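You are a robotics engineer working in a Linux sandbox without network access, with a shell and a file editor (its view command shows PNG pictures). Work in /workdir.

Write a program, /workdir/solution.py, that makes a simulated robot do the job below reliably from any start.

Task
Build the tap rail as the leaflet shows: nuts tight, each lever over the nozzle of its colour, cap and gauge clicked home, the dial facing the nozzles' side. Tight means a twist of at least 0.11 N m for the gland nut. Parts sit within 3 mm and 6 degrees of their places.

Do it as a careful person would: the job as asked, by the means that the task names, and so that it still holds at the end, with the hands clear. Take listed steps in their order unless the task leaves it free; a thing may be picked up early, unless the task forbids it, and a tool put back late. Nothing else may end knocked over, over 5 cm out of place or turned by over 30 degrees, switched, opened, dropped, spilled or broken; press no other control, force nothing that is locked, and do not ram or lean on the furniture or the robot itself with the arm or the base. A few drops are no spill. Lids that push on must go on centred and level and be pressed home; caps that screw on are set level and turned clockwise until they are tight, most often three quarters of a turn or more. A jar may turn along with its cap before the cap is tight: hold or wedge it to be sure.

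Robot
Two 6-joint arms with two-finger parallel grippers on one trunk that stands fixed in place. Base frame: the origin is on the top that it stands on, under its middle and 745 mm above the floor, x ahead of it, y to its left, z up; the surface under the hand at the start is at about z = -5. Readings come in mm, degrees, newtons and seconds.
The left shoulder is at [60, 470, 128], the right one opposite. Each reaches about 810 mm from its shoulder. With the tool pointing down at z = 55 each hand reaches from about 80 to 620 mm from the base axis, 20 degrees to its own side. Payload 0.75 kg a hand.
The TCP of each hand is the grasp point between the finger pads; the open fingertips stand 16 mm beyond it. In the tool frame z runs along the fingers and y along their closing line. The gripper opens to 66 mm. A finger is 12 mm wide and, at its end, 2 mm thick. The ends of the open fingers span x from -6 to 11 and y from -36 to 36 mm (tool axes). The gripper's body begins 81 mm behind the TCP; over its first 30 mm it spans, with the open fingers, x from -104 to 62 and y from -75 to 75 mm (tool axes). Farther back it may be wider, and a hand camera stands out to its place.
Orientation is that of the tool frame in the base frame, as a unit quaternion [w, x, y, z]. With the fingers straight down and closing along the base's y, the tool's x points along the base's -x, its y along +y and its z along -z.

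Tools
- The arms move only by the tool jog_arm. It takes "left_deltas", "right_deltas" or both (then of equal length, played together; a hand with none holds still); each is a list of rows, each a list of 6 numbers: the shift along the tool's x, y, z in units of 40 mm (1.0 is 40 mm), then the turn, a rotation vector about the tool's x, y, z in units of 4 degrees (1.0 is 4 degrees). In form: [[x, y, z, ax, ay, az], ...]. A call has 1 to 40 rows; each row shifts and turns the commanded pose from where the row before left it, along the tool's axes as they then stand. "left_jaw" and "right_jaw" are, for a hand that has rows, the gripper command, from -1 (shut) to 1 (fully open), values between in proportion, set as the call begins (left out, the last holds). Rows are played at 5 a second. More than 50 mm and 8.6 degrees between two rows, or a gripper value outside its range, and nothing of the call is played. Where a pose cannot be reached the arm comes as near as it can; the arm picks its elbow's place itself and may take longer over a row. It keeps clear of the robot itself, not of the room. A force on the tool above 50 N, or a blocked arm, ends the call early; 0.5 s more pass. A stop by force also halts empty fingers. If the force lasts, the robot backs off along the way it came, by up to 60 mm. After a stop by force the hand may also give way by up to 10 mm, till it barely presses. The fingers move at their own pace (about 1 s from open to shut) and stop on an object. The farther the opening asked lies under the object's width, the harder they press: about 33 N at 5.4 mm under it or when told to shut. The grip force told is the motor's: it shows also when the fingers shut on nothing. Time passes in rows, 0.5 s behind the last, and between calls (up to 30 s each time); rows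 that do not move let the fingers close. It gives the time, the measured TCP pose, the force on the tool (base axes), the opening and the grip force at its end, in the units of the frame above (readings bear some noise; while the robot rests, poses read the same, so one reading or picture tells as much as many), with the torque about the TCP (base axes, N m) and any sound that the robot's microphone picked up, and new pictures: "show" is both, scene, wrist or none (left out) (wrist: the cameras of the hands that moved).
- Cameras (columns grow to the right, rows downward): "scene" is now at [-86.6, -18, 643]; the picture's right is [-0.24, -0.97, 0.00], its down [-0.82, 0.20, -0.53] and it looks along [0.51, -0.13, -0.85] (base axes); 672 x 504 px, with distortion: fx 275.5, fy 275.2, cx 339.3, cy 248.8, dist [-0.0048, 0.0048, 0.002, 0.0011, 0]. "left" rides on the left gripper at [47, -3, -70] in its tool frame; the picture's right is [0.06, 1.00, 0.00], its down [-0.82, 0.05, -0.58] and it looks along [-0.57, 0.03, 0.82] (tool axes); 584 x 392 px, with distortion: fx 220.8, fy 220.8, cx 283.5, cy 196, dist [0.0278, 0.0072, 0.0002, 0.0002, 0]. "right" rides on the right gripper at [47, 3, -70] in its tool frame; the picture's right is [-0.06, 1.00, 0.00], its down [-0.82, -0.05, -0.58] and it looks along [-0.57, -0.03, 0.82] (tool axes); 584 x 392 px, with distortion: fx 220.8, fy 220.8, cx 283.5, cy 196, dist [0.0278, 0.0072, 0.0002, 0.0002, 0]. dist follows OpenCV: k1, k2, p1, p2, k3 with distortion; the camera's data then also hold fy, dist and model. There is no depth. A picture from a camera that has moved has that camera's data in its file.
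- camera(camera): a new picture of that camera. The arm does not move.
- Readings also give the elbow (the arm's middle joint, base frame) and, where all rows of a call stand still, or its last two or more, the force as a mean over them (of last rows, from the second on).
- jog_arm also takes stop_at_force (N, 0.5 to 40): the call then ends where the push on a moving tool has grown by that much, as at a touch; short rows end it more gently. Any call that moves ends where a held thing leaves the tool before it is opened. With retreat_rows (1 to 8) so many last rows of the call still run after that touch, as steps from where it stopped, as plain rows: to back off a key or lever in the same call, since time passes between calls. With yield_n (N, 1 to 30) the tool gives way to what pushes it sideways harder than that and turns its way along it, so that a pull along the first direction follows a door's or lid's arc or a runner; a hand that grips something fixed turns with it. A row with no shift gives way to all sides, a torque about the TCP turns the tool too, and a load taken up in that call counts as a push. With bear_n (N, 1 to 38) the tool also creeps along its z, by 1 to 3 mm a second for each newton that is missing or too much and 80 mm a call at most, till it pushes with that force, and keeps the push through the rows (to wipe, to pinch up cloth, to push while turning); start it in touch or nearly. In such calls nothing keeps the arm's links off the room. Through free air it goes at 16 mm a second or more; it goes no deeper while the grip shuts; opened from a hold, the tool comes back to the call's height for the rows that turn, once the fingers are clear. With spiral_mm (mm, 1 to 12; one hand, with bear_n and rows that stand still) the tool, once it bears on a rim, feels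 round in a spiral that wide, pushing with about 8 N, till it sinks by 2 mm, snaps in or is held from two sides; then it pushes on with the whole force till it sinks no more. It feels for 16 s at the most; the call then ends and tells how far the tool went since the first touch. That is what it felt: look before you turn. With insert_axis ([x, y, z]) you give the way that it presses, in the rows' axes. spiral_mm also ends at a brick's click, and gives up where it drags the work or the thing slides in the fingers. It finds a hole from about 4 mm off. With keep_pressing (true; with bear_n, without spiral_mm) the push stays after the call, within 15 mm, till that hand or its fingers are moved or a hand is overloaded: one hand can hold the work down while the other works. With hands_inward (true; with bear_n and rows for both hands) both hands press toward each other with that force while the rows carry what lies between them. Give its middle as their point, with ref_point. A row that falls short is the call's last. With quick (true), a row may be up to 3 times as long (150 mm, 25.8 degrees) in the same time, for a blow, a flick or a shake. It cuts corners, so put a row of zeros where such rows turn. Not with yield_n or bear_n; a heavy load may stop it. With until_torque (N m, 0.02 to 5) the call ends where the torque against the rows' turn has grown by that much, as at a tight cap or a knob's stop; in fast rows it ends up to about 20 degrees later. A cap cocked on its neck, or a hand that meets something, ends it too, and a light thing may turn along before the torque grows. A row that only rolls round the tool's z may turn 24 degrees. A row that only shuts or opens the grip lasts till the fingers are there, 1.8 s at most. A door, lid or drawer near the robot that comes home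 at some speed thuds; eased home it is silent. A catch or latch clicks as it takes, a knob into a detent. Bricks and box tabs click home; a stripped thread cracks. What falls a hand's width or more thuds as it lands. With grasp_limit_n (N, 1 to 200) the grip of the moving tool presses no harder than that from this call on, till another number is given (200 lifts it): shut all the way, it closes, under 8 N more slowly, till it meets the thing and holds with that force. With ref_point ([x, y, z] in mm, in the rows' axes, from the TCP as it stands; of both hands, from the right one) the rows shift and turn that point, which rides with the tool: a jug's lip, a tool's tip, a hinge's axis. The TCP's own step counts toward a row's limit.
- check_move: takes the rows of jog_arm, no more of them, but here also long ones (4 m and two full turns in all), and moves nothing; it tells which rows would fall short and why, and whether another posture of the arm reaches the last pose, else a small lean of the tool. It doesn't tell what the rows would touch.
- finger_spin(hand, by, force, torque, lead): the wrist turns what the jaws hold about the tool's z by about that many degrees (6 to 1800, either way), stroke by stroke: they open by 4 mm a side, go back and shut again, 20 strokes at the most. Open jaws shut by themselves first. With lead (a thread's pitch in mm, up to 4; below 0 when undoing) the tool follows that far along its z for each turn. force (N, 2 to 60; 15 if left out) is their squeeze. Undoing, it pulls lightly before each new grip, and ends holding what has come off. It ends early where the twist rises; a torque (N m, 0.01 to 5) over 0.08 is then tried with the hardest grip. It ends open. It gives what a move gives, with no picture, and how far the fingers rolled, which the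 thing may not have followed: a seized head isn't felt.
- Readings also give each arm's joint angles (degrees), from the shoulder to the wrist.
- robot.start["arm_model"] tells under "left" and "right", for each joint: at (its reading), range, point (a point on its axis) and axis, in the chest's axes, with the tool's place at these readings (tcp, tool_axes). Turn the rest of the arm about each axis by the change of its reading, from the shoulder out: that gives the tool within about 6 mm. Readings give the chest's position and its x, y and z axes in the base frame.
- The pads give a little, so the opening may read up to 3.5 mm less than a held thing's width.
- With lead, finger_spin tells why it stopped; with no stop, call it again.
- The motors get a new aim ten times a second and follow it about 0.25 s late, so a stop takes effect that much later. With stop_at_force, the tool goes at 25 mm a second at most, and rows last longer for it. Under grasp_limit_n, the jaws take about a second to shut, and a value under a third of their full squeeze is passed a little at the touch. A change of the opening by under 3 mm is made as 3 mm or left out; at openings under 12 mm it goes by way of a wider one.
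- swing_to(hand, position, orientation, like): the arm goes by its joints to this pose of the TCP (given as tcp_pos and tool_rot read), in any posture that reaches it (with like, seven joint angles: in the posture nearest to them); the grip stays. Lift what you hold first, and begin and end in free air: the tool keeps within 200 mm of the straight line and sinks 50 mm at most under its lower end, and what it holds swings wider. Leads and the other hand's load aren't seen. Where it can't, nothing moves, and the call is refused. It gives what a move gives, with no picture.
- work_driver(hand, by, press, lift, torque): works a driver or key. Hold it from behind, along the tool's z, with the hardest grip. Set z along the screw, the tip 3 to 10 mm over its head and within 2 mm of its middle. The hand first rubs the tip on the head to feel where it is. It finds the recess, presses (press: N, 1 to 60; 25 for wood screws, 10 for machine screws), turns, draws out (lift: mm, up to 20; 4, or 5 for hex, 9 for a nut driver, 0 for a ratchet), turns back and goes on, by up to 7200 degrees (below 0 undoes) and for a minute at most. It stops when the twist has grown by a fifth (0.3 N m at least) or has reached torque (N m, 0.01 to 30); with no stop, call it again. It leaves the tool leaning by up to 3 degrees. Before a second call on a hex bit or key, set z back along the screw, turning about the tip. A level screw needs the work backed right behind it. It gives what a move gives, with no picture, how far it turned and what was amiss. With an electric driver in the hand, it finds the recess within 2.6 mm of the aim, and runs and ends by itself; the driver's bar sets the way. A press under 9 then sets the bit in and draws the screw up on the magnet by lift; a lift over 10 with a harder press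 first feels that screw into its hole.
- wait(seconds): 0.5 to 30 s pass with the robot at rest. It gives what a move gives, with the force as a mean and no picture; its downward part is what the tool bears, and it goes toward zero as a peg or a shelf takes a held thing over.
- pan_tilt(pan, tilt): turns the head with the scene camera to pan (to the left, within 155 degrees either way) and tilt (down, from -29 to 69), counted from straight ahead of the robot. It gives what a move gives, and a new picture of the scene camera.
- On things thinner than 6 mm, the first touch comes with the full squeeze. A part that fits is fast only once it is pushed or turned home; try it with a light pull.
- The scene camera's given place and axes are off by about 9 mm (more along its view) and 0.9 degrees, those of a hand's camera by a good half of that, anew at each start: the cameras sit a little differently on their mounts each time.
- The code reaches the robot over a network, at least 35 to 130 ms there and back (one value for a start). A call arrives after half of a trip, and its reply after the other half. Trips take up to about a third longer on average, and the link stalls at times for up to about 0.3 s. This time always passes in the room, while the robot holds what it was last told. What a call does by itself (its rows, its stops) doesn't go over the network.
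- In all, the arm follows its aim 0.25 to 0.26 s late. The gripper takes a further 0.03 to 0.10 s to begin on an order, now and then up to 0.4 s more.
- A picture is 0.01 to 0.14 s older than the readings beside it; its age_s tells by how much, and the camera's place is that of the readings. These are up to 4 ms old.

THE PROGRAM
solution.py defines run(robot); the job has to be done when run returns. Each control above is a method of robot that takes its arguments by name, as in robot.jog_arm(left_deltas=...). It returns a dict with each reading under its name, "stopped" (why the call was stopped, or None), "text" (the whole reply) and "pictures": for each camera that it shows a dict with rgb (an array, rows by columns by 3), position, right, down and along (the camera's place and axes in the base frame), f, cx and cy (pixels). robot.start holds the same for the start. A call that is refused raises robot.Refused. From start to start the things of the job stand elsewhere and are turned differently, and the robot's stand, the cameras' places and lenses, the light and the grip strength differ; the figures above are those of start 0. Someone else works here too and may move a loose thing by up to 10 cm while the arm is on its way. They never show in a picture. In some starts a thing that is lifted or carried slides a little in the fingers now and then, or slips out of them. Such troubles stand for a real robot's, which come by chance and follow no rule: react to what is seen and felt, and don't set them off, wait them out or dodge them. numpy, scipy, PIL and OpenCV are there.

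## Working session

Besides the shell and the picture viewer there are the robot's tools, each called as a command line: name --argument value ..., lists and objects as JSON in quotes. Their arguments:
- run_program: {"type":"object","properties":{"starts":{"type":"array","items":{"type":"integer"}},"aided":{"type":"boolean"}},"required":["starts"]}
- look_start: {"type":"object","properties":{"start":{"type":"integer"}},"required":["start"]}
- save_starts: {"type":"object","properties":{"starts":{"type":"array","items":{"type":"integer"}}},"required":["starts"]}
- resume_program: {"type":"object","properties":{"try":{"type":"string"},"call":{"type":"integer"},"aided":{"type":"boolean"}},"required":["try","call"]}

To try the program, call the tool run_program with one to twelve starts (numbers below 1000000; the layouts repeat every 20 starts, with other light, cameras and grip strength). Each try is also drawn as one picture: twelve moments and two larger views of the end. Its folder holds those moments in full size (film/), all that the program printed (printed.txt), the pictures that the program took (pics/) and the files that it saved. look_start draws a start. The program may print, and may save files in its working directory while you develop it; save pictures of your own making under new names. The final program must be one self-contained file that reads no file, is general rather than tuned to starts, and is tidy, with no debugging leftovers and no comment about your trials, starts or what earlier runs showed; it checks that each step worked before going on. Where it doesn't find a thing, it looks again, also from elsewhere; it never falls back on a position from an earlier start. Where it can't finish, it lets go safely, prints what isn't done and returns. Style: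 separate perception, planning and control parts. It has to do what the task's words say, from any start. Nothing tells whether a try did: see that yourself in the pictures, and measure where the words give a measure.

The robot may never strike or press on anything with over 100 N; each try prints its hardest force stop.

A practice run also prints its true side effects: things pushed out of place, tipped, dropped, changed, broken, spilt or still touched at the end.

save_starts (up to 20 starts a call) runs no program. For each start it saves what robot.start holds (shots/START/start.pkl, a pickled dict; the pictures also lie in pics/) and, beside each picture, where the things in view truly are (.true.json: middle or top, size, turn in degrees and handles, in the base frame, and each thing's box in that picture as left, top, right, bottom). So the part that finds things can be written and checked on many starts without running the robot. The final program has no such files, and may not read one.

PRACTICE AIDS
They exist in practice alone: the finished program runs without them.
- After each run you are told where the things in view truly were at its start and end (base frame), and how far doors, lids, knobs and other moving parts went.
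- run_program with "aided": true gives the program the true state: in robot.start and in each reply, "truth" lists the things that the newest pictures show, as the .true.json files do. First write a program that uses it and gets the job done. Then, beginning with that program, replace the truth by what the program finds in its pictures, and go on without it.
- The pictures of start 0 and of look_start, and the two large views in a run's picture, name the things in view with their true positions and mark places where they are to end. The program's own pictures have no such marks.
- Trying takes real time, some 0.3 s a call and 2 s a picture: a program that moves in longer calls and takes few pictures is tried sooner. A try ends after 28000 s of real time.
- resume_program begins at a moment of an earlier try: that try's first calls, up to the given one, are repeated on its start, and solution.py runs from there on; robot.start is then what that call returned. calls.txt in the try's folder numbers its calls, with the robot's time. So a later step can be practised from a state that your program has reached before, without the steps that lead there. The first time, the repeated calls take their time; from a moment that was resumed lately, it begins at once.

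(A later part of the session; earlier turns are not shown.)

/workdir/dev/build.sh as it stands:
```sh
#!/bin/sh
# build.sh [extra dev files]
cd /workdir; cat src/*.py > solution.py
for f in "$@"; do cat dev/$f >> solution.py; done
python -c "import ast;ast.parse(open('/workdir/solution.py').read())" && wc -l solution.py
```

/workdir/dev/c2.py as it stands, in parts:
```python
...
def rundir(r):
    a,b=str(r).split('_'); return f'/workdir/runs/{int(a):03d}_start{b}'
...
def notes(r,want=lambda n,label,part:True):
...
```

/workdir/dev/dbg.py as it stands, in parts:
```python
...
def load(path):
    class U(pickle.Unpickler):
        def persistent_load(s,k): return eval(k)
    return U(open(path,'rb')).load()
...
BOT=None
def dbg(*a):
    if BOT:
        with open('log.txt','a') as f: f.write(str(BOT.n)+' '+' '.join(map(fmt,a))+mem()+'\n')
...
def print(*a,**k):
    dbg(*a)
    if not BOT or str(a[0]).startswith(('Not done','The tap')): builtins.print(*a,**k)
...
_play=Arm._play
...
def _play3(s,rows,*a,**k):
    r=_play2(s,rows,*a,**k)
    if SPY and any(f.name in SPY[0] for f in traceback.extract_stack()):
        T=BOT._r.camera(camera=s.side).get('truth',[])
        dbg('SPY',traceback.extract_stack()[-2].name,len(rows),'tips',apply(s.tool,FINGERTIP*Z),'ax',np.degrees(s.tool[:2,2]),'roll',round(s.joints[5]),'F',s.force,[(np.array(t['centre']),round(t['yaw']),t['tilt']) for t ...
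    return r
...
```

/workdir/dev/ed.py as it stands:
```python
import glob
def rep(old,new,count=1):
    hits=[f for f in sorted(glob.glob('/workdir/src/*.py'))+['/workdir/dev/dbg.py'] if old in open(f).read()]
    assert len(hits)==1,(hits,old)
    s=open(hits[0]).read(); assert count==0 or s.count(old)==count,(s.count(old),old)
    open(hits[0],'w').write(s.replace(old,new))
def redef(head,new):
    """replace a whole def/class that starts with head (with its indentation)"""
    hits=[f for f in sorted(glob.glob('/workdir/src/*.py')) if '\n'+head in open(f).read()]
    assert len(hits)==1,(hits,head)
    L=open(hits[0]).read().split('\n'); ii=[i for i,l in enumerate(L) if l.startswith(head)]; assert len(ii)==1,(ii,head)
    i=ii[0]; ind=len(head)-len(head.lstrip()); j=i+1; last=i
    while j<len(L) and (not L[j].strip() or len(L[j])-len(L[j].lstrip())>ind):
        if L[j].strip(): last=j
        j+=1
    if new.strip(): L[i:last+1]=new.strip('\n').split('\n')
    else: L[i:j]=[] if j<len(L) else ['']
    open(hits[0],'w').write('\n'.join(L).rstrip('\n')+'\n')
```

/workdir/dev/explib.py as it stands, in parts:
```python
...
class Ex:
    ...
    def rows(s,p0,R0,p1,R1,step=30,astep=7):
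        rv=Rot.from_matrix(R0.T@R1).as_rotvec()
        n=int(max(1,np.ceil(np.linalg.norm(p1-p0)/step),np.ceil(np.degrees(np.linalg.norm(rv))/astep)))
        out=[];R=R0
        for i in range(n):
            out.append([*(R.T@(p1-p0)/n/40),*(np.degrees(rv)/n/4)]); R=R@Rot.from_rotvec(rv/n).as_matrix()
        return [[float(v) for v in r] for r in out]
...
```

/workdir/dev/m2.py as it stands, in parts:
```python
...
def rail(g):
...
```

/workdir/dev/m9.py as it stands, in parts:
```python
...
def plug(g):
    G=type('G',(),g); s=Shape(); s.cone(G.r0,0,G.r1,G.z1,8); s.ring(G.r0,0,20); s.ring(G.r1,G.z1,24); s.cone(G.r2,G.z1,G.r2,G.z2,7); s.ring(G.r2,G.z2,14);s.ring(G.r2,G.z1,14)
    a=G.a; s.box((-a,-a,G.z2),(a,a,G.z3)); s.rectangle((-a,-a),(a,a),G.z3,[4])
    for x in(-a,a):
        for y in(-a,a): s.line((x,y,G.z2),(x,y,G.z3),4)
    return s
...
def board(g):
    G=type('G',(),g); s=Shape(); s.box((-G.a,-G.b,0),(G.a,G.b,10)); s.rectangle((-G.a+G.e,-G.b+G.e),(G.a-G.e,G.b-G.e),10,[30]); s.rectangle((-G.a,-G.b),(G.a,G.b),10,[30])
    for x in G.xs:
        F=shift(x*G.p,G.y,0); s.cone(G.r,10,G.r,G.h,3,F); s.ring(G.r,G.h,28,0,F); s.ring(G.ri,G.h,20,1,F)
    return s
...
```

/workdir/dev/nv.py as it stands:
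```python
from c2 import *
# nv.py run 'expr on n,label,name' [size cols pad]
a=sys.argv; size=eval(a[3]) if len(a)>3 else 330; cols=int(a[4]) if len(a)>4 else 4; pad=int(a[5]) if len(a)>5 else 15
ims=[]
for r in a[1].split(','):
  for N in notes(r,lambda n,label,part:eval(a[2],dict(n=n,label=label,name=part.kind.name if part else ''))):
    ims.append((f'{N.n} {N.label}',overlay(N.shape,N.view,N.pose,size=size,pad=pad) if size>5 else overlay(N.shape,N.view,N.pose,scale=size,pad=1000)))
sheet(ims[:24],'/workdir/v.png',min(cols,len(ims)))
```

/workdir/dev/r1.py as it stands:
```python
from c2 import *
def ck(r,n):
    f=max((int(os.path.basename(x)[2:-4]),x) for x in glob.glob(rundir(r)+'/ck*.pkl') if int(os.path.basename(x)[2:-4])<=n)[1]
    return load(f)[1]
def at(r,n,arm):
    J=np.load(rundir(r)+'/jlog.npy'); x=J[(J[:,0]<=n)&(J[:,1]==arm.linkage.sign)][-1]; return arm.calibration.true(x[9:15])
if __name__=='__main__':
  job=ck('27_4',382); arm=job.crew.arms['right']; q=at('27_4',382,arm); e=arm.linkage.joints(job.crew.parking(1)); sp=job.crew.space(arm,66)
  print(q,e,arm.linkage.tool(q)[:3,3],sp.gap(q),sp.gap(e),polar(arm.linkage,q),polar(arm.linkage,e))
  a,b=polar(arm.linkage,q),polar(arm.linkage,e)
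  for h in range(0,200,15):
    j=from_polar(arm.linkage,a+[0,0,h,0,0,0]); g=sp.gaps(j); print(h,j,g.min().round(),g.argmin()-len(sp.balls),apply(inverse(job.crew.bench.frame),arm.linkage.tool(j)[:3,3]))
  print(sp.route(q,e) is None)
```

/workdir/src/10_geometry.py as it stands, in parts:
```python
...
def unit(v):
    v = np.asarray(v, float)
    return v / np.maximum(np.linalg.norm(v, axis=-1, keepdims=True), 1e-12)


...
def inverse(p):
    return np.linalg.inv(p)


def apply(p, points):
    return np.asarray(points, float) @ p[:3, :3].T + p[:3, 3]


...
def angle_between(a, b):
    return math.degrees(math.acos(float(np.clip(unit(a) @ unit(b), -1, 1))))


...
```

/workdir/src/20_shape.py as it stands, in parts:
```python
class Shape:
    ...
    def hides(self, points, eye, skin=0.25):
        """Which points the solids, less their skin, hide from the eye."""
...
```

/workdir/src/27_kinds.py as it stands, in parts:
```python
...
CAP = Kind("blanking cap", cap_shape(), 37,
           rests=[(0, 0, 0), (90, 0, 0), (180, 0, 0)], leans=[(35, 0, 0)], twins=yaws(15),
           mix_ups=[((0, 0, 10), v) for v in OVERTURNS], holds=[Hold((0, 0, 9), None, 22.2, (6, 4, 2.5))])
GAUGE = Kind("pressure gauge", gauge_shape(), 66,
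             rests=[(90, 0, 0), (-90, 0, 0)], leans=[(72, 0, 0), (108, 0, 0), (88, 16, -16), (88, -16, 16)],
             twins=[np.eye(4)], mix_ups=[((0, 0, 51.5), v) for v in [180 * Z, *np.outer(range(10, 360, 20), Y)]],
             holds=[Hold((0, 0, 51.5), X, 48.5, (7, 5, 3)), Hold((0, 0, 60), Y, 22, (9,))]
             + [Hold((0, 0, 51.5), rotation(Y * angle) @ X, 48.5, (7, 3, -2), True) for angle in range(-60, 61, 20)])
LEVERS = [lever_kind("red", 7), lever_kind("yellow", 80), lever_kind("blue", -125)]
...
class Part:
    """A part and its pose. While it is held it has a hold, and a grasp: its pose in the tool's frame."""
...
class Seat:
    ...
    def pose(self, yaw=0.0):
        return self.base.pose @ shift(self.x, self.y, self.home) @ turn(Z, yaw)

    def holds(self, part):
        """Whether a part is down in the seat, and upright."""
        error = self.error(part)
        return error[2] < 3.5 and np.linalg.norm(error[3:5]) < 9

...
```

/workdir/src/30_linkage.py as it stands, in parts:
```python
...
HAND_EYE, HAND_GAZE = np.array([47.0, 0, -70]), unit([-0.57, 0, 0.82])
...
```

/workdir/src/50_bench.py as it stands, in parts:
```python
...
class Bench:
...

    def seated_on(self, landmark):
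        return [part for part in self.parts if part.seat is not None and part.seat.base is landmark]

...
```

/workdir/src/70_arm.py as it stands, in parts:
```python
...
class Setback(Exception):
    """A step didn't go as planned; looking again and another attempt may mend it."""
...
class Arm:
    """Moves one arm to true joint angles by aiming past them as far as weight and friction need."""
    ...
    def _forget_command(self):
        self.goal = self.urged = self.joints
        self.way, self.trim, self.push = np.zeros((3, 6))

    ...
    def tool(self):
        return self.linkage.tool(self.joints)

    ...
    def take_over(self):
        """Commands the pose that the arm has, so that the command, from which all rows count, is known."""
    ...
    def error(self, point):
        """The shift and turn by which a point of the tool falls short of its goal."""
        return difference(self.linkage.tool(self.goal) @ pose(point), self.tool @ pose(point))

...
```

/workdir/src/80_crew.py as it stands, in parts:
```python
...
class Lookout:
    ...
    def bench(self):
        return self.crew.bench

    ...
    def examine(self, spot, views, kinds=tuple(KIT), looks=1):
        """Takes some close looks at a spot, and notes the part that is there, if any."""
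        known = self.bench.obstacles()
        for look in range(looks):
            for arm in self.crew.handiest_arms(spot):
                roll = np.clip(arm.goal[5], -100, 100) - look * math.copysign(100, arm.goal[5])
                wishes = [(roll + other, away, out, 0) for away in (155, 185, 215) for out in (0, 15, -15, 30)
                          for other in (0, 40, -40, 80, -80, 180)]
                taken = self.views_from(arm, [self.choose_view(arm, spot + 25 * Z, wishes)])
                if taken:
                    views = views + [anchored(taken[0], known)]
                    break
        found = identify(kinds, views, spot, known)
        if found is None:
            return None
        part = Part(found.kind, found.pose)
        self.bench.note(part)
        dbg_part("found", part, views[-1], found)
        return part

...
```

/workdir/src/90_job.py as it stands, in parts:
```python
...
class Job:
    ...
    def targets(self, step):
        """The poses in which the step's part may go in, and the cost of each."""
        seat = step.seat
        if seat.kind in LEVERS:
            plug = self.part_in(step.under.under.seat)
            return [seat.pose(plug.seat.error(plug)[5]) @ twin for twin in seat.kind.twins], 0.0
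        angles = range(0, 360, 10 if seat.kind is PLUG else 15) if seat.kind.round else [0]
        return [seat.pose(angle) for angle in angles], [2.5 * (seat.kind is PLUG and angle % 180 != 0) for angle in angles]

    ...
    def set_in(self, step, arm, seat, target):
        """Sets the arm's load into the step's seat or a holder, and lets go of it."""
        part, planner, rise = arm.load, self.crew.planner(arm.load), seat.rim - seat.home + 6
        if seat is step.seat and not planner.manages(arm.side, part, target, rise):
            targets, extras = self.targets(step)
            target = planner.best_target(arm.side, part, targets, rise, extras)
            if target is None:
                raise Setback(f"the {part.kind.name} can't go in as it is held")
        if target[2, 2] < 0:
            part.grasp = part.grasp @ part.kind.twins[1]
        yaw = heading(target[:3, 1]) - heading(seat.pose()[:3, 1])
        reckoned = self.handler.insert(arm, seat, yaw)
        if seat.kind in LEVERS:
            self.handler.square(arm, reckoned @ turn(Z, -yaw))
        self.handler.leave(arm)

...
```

View /workdir/v.png

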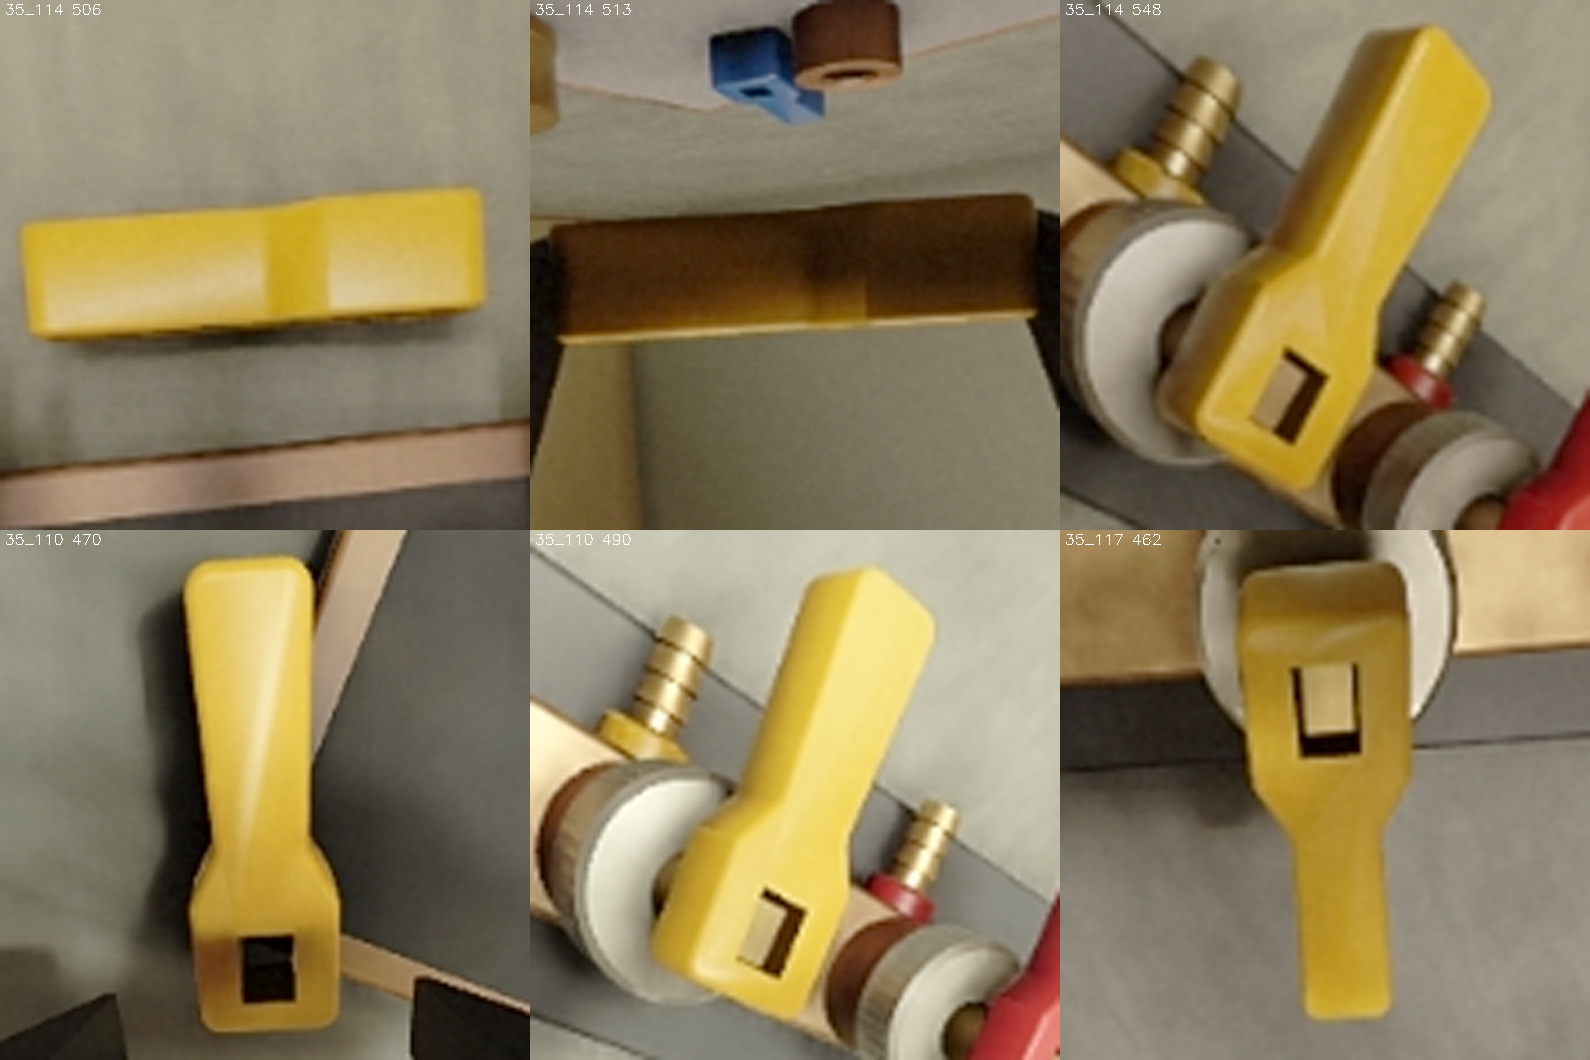

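```bash
cd /workdir/dev; cat > /tmp/t1.py <<'EOF'
from r1 import *
import re
for r,col in ('27_1','yellow'),('27_4','red'),('30_54','yellow'),('31_61','yellow'),('32_64','red'),('35_101','yellow'),('35_114','yellow'):
    job=ck(r,100); B=job.crew.bench.boards['right'].pose
    N=[N for N in notes(r,lambda n,label,part:label=='locate' and part and col in part.kind.name)][1]
    P=inverse(B)@N.pose
    L=[l for l in open(rundir(r)+'/log.txt') if col+' lever q' in l and int(l.split()[0])>N.n][:4]
    print(r,'middle',apply(P,(0,-18,7)),'z',P[:3,2],'y',P[:3,1],[re.findall('tilt(\d+)',l) for l in L])
EOF
PYTHONPATH=. python /tmp/t1.py
```

```text
/tmp/t1.py:8: SyntaxWarning: invalid escape sequence '\d'
  print(r,'middle',apply(P,(0,-18,7)),'z',P[:3,2],'y',P[:3,1],[re.findall('tilt(\d+)',l) for l in L])
Traceback (most recent call last):
  File "/tmp/t1.py", line 1, in <module>
    from r1 import *
  File "/workdir/dev/r1.py", line 1, in <module>
    from c2 import *
  File "/workdir/dev/c2.py", line 3, in <module>
    for _f in sorted(glob.glob('/workdir/src/*.py')): exec(compile(open(_f).read(),_f,'exec'))
                                                      ~~~~^^^^^^^^^^^^^^^^^^^^^^^^^^^^^^^^^^^^
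  File "/workdir/src/00_head.py", line 7, in <module>
    import cv2
ModuleNotFoundError: No module named 'cv2'
```

```bash
cd /workdir/dev; sed -i "s/'tilt(/r'tilt(/" /tmp/t1.py; cp /tmp/t1.py t1.py; python t1.py
```

```text
27_1 middle [-100.07 -143.4     9.18] z [-0.15 -0.99  0.01] y [ 0.99 -0.15  0.08] [['88', '91'], ['172', '177'], ['180', '180'], ['180', '180']]
27_4 middle [121.46  -7.33   9.7 ] z [-0.99  0.11 -0.02] y [-0.11 -0.99  0.08] [['90', '90'], ['3', '179'], ['0', '180'], ['0', '180']]
30_54 middle [-116.35  -54.94    6.89] z [ 1.   -0.   -0.02] y [0.   1.   0.08] [['91', '90'], ['90', '91'], ['90', '90'], ['91', '90']]
31_61 middle [-103.41 -132.26   10.83] z [-0.07 -1.   -0.02] y [ 0.99 -0.07  0.08] [['93', '90'], ['4', '4'], ['0', '0'], ['0', '0']]
32_64 middle [121.13  -8.49  11.05] z [ 0.99 -0.17 -0.  ] y [-0.17 -0.98  0.09] [['90', '90'], ['90', '90'], ['90', '90'], ['90', '90']]
35_101 middle [-100.55 -132.17   10.33] z [-0.13 -0.99 -0.02] y [ 0.99 -0.13  0.08] [['93', '90'], ['4', '3'], ['0', '0'], ['0', '0']]
35_114 middle [-123.37  -52.89    7.87] z [ 1.   -0.02 -0.02] y [0.02 1.   0.09] [['90', '90'], ['1', '179'], ['1', '180'], ['1', '180']]
```

```bash
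cd /workdir/dev; cat > /tmp/e4.py <<'EOF'
from ed import *
rep('''        part = Part(found.kind, found.pose)
''','''        part = Part(found.kind, self.bench.face_up(found.pose) if found.kind in LEVERS else found.pose)
''')
rep('''    def seated_on(self''','''    def face_up(self, place):
        """The likelier of a lever's twin poses: its top is up, or turned away from the board that it tumbled off."""
        outward = min((place[:3, 3] - board.pose[:3, 3] for board in self.boards.values()), key=np.linalg.norm)
        return max((place @ twin for twin in LEVERS[0].twins), key=lambda twin: twin[:3, 2] @ (unit(outward) + 2 * Z))

    def seated_on(self''')
rep('''            return [seat.pose(plug.seat.error(plug)[5]) @ twin for twin in seat.kind.twins], 0.0''','''            return [seat.pose(plug.seat.error(plug)[5])], 0.0''')
rep('''        if target[2, 2] < 0:
            part.grasp = part.grasp @ part.kind.twins[1]
''','')
EOF
PYTHONPATH=. python3 /tmp/e4.py; sh build.sh dbg.py; ./S 35 103 505 640 "END\| low \| base \|identify" | cut -c1-150
```

```text
2738 solution.py
511 locate blanking cap q 0.50 41 [2.9 0.4 -1.0 -0.1 0.1 0.5] yaw-59 tilt90 T[-2.7 -2.0 2.2] yaw-59 tilt90
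511 MOVE blanking cap [227.0 306.7 17.8] left hold (0 0 9) tilts 50 40 open 38.20 to [251.3 162.2 31.7] seat cost 8.25 cpu 119
512 locate blanking cap q 0.60 58 [0.9 -0.8 0.7 -0.2 0.3 0.4] yaw-59 tilt90 T[-3.6 -1.1 1.4] yaw-59 tilt90
513 locate blanking cap q 0.83 116 [2.0 -4.2 -1.2 0.1 -0.1 -0.4] yaw-59 tilt90 T[-5.5 3.0 2.6] yaw-59 tilt90
516 reached err [0.3 -0.3 0.1 0.1 -0.1 0.3] F [-0.1 -1.7 2.3] T 0.09 w 38.00 roll 29
518 in hand blanking cap q 0.79 87 [-1.0 0.2 0.4 0.7 -1.4 0.6] yaw-59 tilt88 T[-4.5 0.2 3.5] yaw-57 tilt90
519 in hand blanking cap q 0.78 86 [-0.4 -0.0 1.2 0.1 0.1 -0.1] yaw3 tilt0 T[-2.9 6.2 3.4] yaw78 tilt2
520 in hand blanking cap q 0.77 91 [0.1 0.0 -0.1 0.0 0.0 -0.0] yaw4 tilt1 T[-3.3 6.4 3.0] yaw78 tilt2
528 hop 0 4.78
529 in hand blanking cap q 0.75 88 [-0.0 0.0 -0.1 -0.2 -1.3 -0.2] yaw4 tilt1 T[-2.6 5.3 2.7] yaw78 tilt1
535 hop 1 4.11
536 in hand blanking cap q 0.84 96 [-0.5 -0.0 0.5 -0.3 -1.9 -0.3] yaw4 tilt1 T[-2.9 5.7 3.4] yaw78 tilt1
541 hop 2 3.90
544 inspect blanking cap q -0.12 -61 [-1.6 2.4 -9.1 0.3 0.1 -45.0] yaw-41 tilt1 T[-153.8 185.0 -31.6] yaw117 tilt90
546 inspect blanking cap q -0.06 -117 [-2.4 2.3 -9.1 0.8 -0.2 -44.1] yaw-40 tilt1 T[-153.6 188.3 -31.6] yaw117 tilt90
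547 inspect blanking cap q 0.03 -141 [-1.4 2.6 -9.4 0.8 -2.1 -43.4] yaw-39 tilt2 T[-154.7 189.3 -31.3] yaw117 tilt90
547 sits blanking cap [3.0 -0.7 9.6 -0.4 0.1 0.1]
547 blanking cap, clicked home: the blanking cap is not in its seat
547 SETBACK lose < inspect < leave < set_in < bring < advance < do
553 found blanking cap q 0.50 104 [99.7 350.3 1.1] yaw-4 tilt0 T[-2.7 -0.3 -0.5] yaw117 tilt90
553 MOVE blanking cap [99.7 350.3 9.0] left hold (0 0 9) tilts 20 20 open 38.20 to [251.5 160.6 31.7] seat cost 1.69 cpu 128
555 locate blanking cap q 0.61 53 [0.9 0.9 -3.5 -0.0 0.0 -10.3] yaw-15 tilt0 T[-3.6 -1.3 3.0] yaw117 tilt90
556 locate blanking cap q 0.48 36 [-0.7 -0.9 0.5 0.0 0.0 -0.1] yaw-15 tilt0 T[-2.9 -0.3 2.6] yaw117 tilt90
559 reached err [-0.1 -0.2 0.3 -0.0 0.1 -0.0] F [-0.2 -0.9 2.5] T -0.05 w 38.00 roll 5
561 in hand blanking cap q 0.44 28 [-5.2 -0.4 -2.0 0.0 0.1 -0.0] yaw-15 tilt1 T[-3.5 5.4 1.4] yaw97 tilt89
562 in hand blanking cap q 0.39 17 [2.8 0.0 -2.7 0.2 0.1 -0.1] yaw34 tilt0 T[-5.6 2.7 0.1] yaw145 tilt89
563 in hand blanking cap q 0.43 25 [1.3 -0.4 4.8 1.2 -16.7 -4.7] yaw40 tilt17 T[-0.2 0.4 5.0] yaw145 tilt89
563 blanking cap, clicked home: the blanking cap can't go in as it is held
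563 SETBACK take_aim < insert < set_in < bring < advance < do
566 in hand blanking cap q 0.36 13 [-3.5 0.3 1.2 -1.8 -9.0 3.1] yaw-144 tilt9 T[-1.8 0.6 6.4] yaw-33 tilt91
573 locate blanking cap q -0.17 -88 [3.1 3.0 -0.0 -0.0 0.0 0.0] yaw-141 tilt0 T[26.5 -18.1 2.9] yaw151 tilt90
573 blanking cap, clicked home: the blanking cap is no longer where it was
573 SETBACK lose < locate < put < put_away < free_hand < advance < do
581 found blanking cap q 0.55 104 [236.4 -4.5 9.1] yaw-24 tilt90 T[0.4 -0.9 0.9] yaw151 tilt90
581 MOVE blanking cap [233.3 -11.7 9.1] right hold (0 0 9) tilts 47 45 open 30.20 to [148.2 114.9 -2.3] table cost 10.34 cpu 142
584 locate blanking cap q 0.81 99 [3.1 2.7 -1.4 -0.0 0.0 -4.5] yaw-28 tilt90 T[-2.1 -3.9 2.2] yaw151 tilt90
585 locate blanking cap q 0.94 147 [0.9 1.2 -0.7 -0.0 0.0 -1.7] yaw-30 tilt90 T[-2.7 -5.3 2.9] yaw151 tilt90
588 reached err [0.6 -0.4 0.6 -0.4 -0.0 0.3] F [-1.9 -4.4 2.5] T -0.19 w 29.90 roll 94
590 in hand blanking cap q 0.79 104 [0.5 -0.0 0.2 0.0 -0.3 -0.0] yaw-29 tilt90 T[-1.8 -4.1 -1.3] yaw151 tilt90
591 in hand blanking cap q 0.89 126 [-0.0 -0.0 0.2 0.3 0.5 -0.0] yaw-180 tilt0 T[-1.2 -3.1 1.9] yaw-42 tilt1
598 locate blanking cap q 0.86 110 [2.7 2.4 -0.5 0.2 -0.0 -0.0] yaw180 tilt0 T[-2.9 -4.3 2.4] yaw-43 tilt0
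598 MOVE blanking cap [150.9 117.3 5.1] left hold (0 0 9) tilts 0 0 open 38.20 to [252.3 160.3 31.7] seat cost 0.36 cpu 144
602 locate blanking cap q 0.93 124 [-3.0 -3.4 0.2 0.1 0.0 -0.0] yaw180 tilt0 T[0.1 -1.0 2.2] yaw-43 tilt0
603 locate blanking cap q 0.86 127 [0.5 0.8 0.2 0.2 -0.1 -0.0] yaw180 tilt0 T[-0.4 -1.7 2.0] yaw-43 tilt0
606 reached err [-0.4 -0.1 0.1 0.2 0.1 -0.2] F [0.4 -1.1 2.6] T 0.04 w 38.60 roll -152
608 in hand blanking cap q 0.68 82 [-0.4 0.1 0.3 -0.3 -0.2 -0.2] yaw-180 tilt0 T[-1.2 -1.5 3.1] yaw-43 tilt0
609 in hand blanking cap q 0.60 67 [-0.2 0.0 0.2 -0.0 -0.1 0.0] yaw-161 tilt0 T[-2.2 -0.2 3.4] yaw-24 tilt1
610 in hand blanking cap q 0.62 70 [-0.0 -0.0 0.1 -0.0 0.0 0.0] yaw-161 tilt0 T[-1.6 -0.5 3.5] yaw-24 tilt1
616 hop 0 -0.22
619 inspect blanking cap q 0.69 54 [0.2 -0.4 -1.0 0.9 -0.9 120.1] yaw-41 tilt1 T[-2.0 0.0 3.5] yaw-24 tilt0
619 sits blanking cap [-0.1 0.4 -0.7 0.1 0.6 0.1]
621 locate blanking cap q 0.69 52 [-0.0 -0.4 0.5 -0.6 -0.5 -0.4] yaw-41 tilt0 T[-1.9 0.1 3.0] yaw-24 tilt0
622 locate blanking cap q 0.78 85 [-0.3 0.3 0.1 0.2 0.8 -0.3] yaw-42 tilt1 T[-1.7 0.2 2.9] yaw-24 tilt0
625 reached err [0.1 0.2 0.3 0.0 -0.5 -0.0] F [0.5 -1.1 2.7] T -0.02 w 0.00 roll 26
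627 press 4 err [0.6 -0.6 0.7 -0.1 -0.0 0.2] F [0.8 -0.8 9.9] T -0.06 w 0.00 roll 26
628   ! jog_arm heard: snap
628 press 8 err [0.2 -0.1 -0.5 -0.0 0.1 0.2] F [0.0 -1.3 11.7] T 0.00 w 0.00 roll 26
633 CHANGED blanking cap [250.0 161.0 44.0] -24.00 0 -> [250.0 161.0 42.0] -24.00 0
633 inspect blanking cap q 0.63 39 [-0.1 -0.1 -0.2 -0.3 -1.0 -0.0] yaw-41 tilt0 T[-1.7 0.0 1.1] yaw-24 tilt0
633 sits blanking cap [-0.2 -0.1 -0.2 0.1 -0.4 -0.6]
633 ===== pressure gauge, clicked home real 1238 cpu 146 sim 1198.6
633 MOVE pressure gauge [235.1 -114.5 14.8] right hold (0 0 51.50) tilts 18 5 open 56.50 to [143.4 -222.2 8.9] table cost 19.08 cpu 154
636 locate pressure gauge q 0.59 113 [5.8 -0.2 -7.6 7.4 -0.1 -3.0] yaw154 tilt75 T[-0.9 -2.8 7.1] yaw158 tilt80
637 locate pressure gauge q 0.77 238 [0.8 -3.4 6.8 -7.3 -3.6 1.4] yaw157 tilt81 T[-0.4 -0.7 3.9] yaw158 tilt80
640 reached err [-0.4 -0.2 -0.5 -0.3 -0.0 -0.2] F [-0.3 1.4 3.1] T -0.12 w 56.00 roll 22
```

```bash
cd /workdir/dev; ./S 35 103 494 510 "END\| base \|identify" | cut -c1-150; ./S 35 103 520 544 "END\|in hand" | cut -c1-120; python nv.py 35_103 'n in (519,520,529,536,544) ' 400 4 30
```

```text
494 inspect blue lever q 0.69 93 [-0.4 0.8 1.0 3.9 -2.5 -0.2] yaw-41 tilt4 T[0.2 -0.4 1.8] yaw-41 tilt5
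495 inspect blue lever q 0.74 243 [-0.1 0.1 0.7 1.0 -0.8 -0.1] yaw-41 tilt6 T[0.2 -0.2 1.6] yaw-41 tilt5
495 sits blue lever [0.2 0.5 1.5 5.8 0.5 -0.3]
495 ===== blanking cap, clicked home real 1002 cpu 112 sim 923.2
495 MOVE blanking cap [168.1 354.1 7.5] left hold (0 0 9) tilts 15 15 open 30.20 to [230.9 310.3 18.8] table cost 14.44 cpu 117
496 locate blanking cap q 0.64 69 [0.3 0.4 0.9 0.0 -0.1 1.0] yaw-79 tilt90 T[-3.9 -3.1 1.6] yaw-78 tilt90
497 locate blanking cap q 0.59 78 [-1.2 -1.1 1.1 -0.0 0.1 0.5] yaw-78 tilt90 T[-2.7 -1.9 0.5] yaw-78 tilt90
500 reached err [0.0 -0.1 0.0 0.3 -0.1 0.3] F [0.5 -0.7 1.5] T 0.04 w 29.90 roll 107
502 in hand blanking cap q 0.57 82 [-1.0 0.1 3.5 -0.4 1.9 -0.0] yaw-79 tilt92 T[-2.8 -1.0 3.5] yaw-76 tilt90
504 in hand blanking cap q 0.61 93 [-0.3 -0.0 0.6 0.1 0.4 -0.1] yaw-60 tilt90 T[-1.6 -0.2 4.8] yaw-51 tilt88
506    low 6 [-0.2 -0.0 6.7] Fz 2
507    low 3 [0.7 0.6 3.6] Fz 2
508    low -0 [0.1 0.3 0.4] Fz 3
520 base s 0.62 580 [-0.1 0.3 4.5 -0.0 0.4 -0.1]
521    low 15 [0.2 0.0 14.1] Fz 2
522    low 12 [1.7 0.9 11.5] Fz 3
523    low 12 [0.7 0.7 11.2] Fz 1
524    low 12 [0.0 -0.1 11.6] Fz 2
525    low 9 [-1.3 -0.8 9.2] Fz 2
526    low 6 [0.6 -0.1 5.3] Fz 4
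527    low 3 [1.0 -1.2 5.2] Fz 5
528    low 0 [1.0 -1.0 4.8] Fz 12
528 hop 0 4.78
529 base s 0.54 433 [-0.8 1.5 4.6 0.1 0.6 -0.1]
530    low 10 [-0.7 -0.5 11.1] Fz -3
531    low 7 [0.9 -0.8 7.1] Fz 2
532    low 7 [0.1 -0.1 5.8] Fz 2
533    low 4 [-0.7 0.1 4.7] Fz 5
534    low 1 [0.0 -2.0 4.5] Fz 9
535    low -2 [0.5 -2.5 4.1] Fz 13
535 hop 1 4.11
536 base s 0.53 445 [-0.7 0.4 5.0 -0.1 0.6 -0.0]
537    low 10 [0.6 1.1 9.6] Fz -4
538    low 7 [0.7 0.1 5.5] Fz 2
539    low 7 [-0.4 -0.2 4.8] Fz 1
540    low 4 [-0.6 -0.4 4.0] Fz 7
541    low 1 [0.4 -2.3 3.9] Fz 10
541 hop 2 3.90
544 base s 0.66 749 [0.9 -0.8 4.3 0.5 0.4 0.5]
544 inspect blanking cap q -0.12 -61 [-1.6 2.4 -9.1 0.3 0.1 -45.0] yaw-41 tilt1 T[-153.8 185.0 -31.6] yaw117 tilt90
```

View /workdir/v.png

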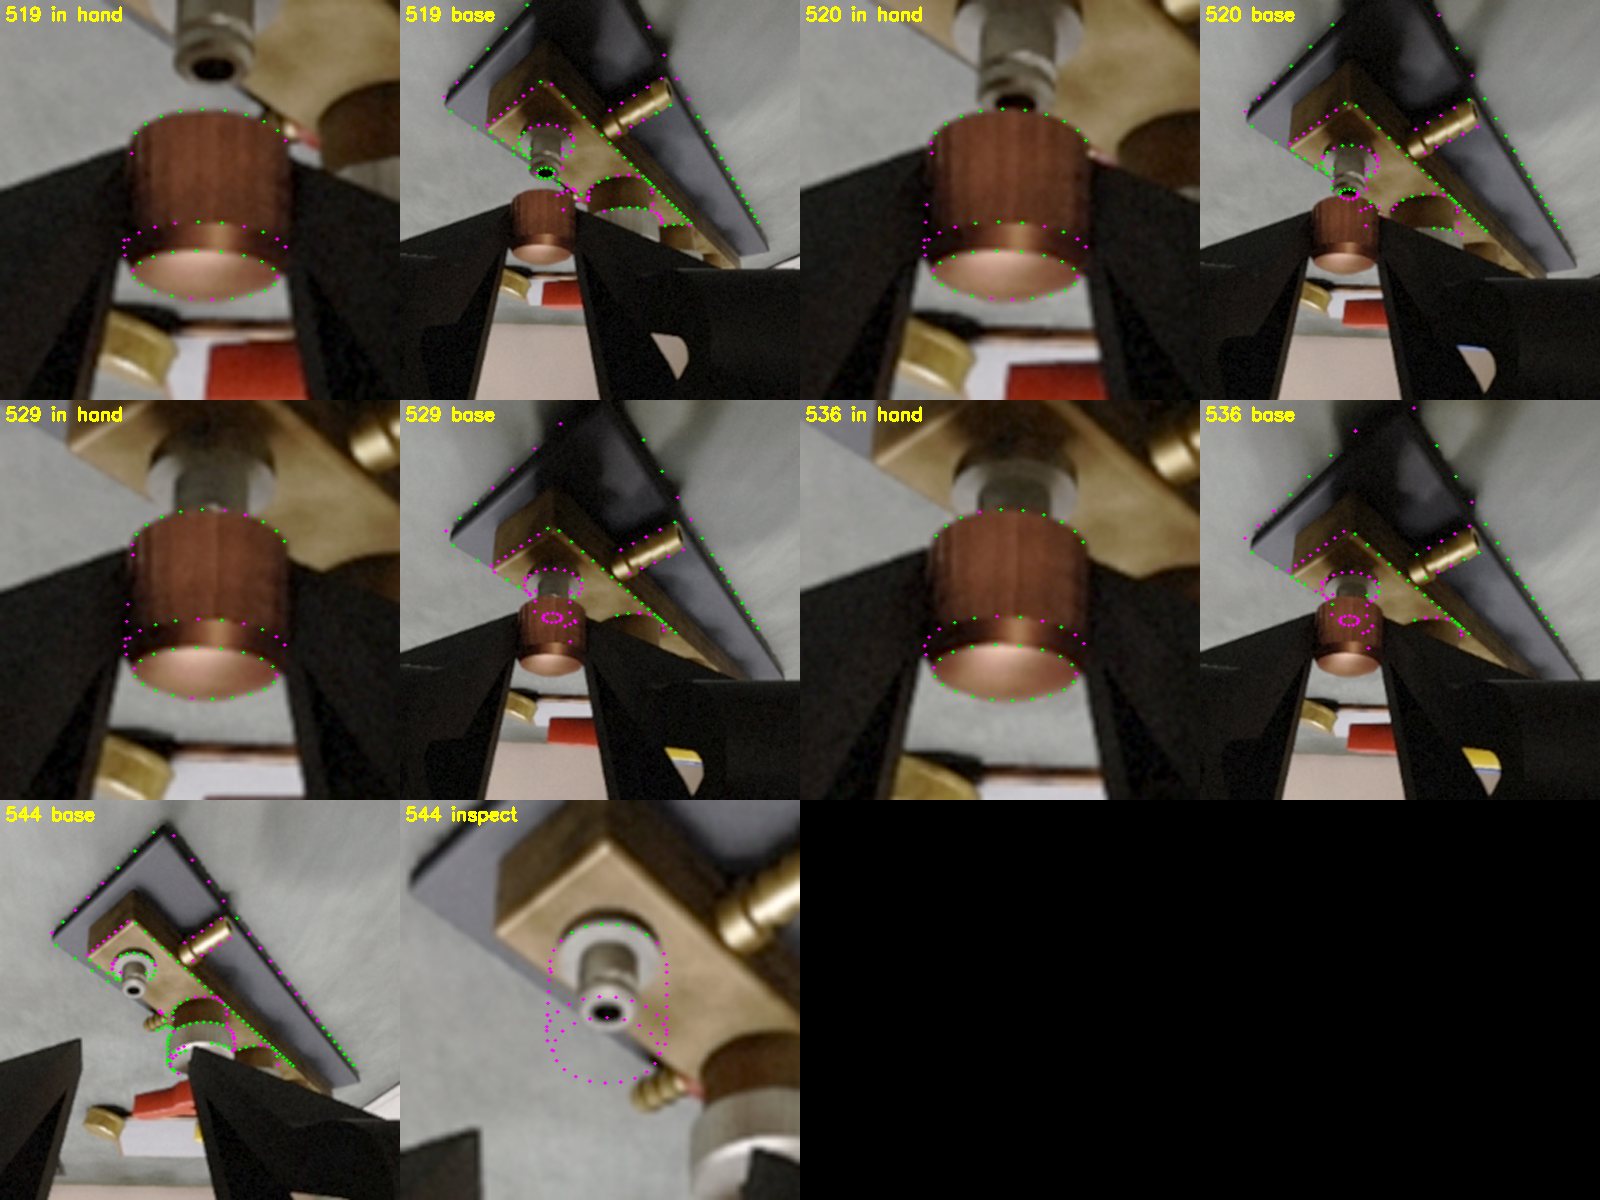

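```bash
cd /workdir/dev; cat > /tmp/e5.py <<'EOF'
from ed import *
redef("    def awkwardness(",'''
    def awkwardness(self, grips):
        """The cost of each grip itself: a second choice of hold, or one from which the camera can't aim well."""
        costs = []
        for grip in grips:
            eye = apply(grip.tools[0], HAND_EYE)
            stem_hidden = self.kind is GAUGE and GAUGE.shape.hides(np.array([(8.0, 0, 8)]), eye)[0]
            side_on = self.kind is CAP and angle_between(eye, Z) > 52
            costs.append(2.0 * (grip.hold is not self.kind.holds[0]) + 4.0 * stem_hidden + 7.0 * side_on)
        return np.array(costs)
''')
EOF
PYTHONPATH=. python3 /tmp/e5.py; grep -A1 -H "[a-z]: stopped.*left the tool" ../runs/02[5-9]*/log.txt ../runs/03*/log.txt | sed 's/..\/runs.//; s/.log.txt//; s/_play < _play2 < _play3 < //; s/stopped in row.*//' | grep -v "^--" | cut -c1-150; ls -d ../runs/02[5-9]* ../runs/03* | wc -l
```

```text
025_start22:59 plug of the red tap: the left arm was stopped: 
025_start22-59 SETBACK _play < _play2 < follow < slide < pick < bring < advance < do
030_start17:522 blanking cap, clicked home: the left arm was stopped: 
030_start17-522 SETBACK follow < travel < look_from < insert < set_in < bring < advance < do
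030_start19:401 nut of the blue tap, tight: the left arm was stopped: 
030_start19-401 SETBACK follow < roll < stroke < screw_down < settle < advance < do
030_start46:194 nut of the yellow tap, tight: the left arm was stopped: 
030_start46-194 SETBACK follow < slide < pick < bring < advance < do
031_start59:153 nut of the red tap, tight: 
031_start59-153 SETBACK follow < slide < pick < bring < advance < do
032_start78:413 yellow lever over its nozzle: 
032_start78-413 SETBACK follow < travel < look_from < insert < set_in < bring < advance < do
56
```

```bash
cd /workdir/dev; cat > drop.py <<'EOF'


DROPS=[]; RNG=[]; LIMIT=3600
def _play4(s,rows,*a,**k):
    if not RNG: RNG.append(np.random.default_rng(int(abs(BOT.start['pictures']['scene']['rgb'].astype(int).sum()))))
    if s.load is not None and len(rows)>6 and len(DROPS)<4 and s.load.kind.shape not in DROPS and any(f.name=='travel' for f in traceback.extract_stack()) and RNG[0].random()<(.45 if s.load.kind in(CAP,GAUGE) else .33):
        DROPS.append(s.load.kind.shape); n=RNG[0].integers(2,len(rows)-1)
        _play(s,rows[:n]); _play(s,rows[n:n+1]+[[0.]*6],s.opening+9); dbg('DROP',s.load.kind.name,apply(inverse(JOB.crew.bench.rail.pose),s.tool[:3,3])); _play(s,[[0.]*6]*3,0)
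        s.aim, s.rows_played = s.read, math.inf; s._forget_command(); s.take_over()
        raise Setback('dropped on purpose')
    return _play3(s,rows,*a,**k)
Arm._play=_play4
EOF
sh build.sh dbg.py drop.py
```

```text
2754 solution.py
```

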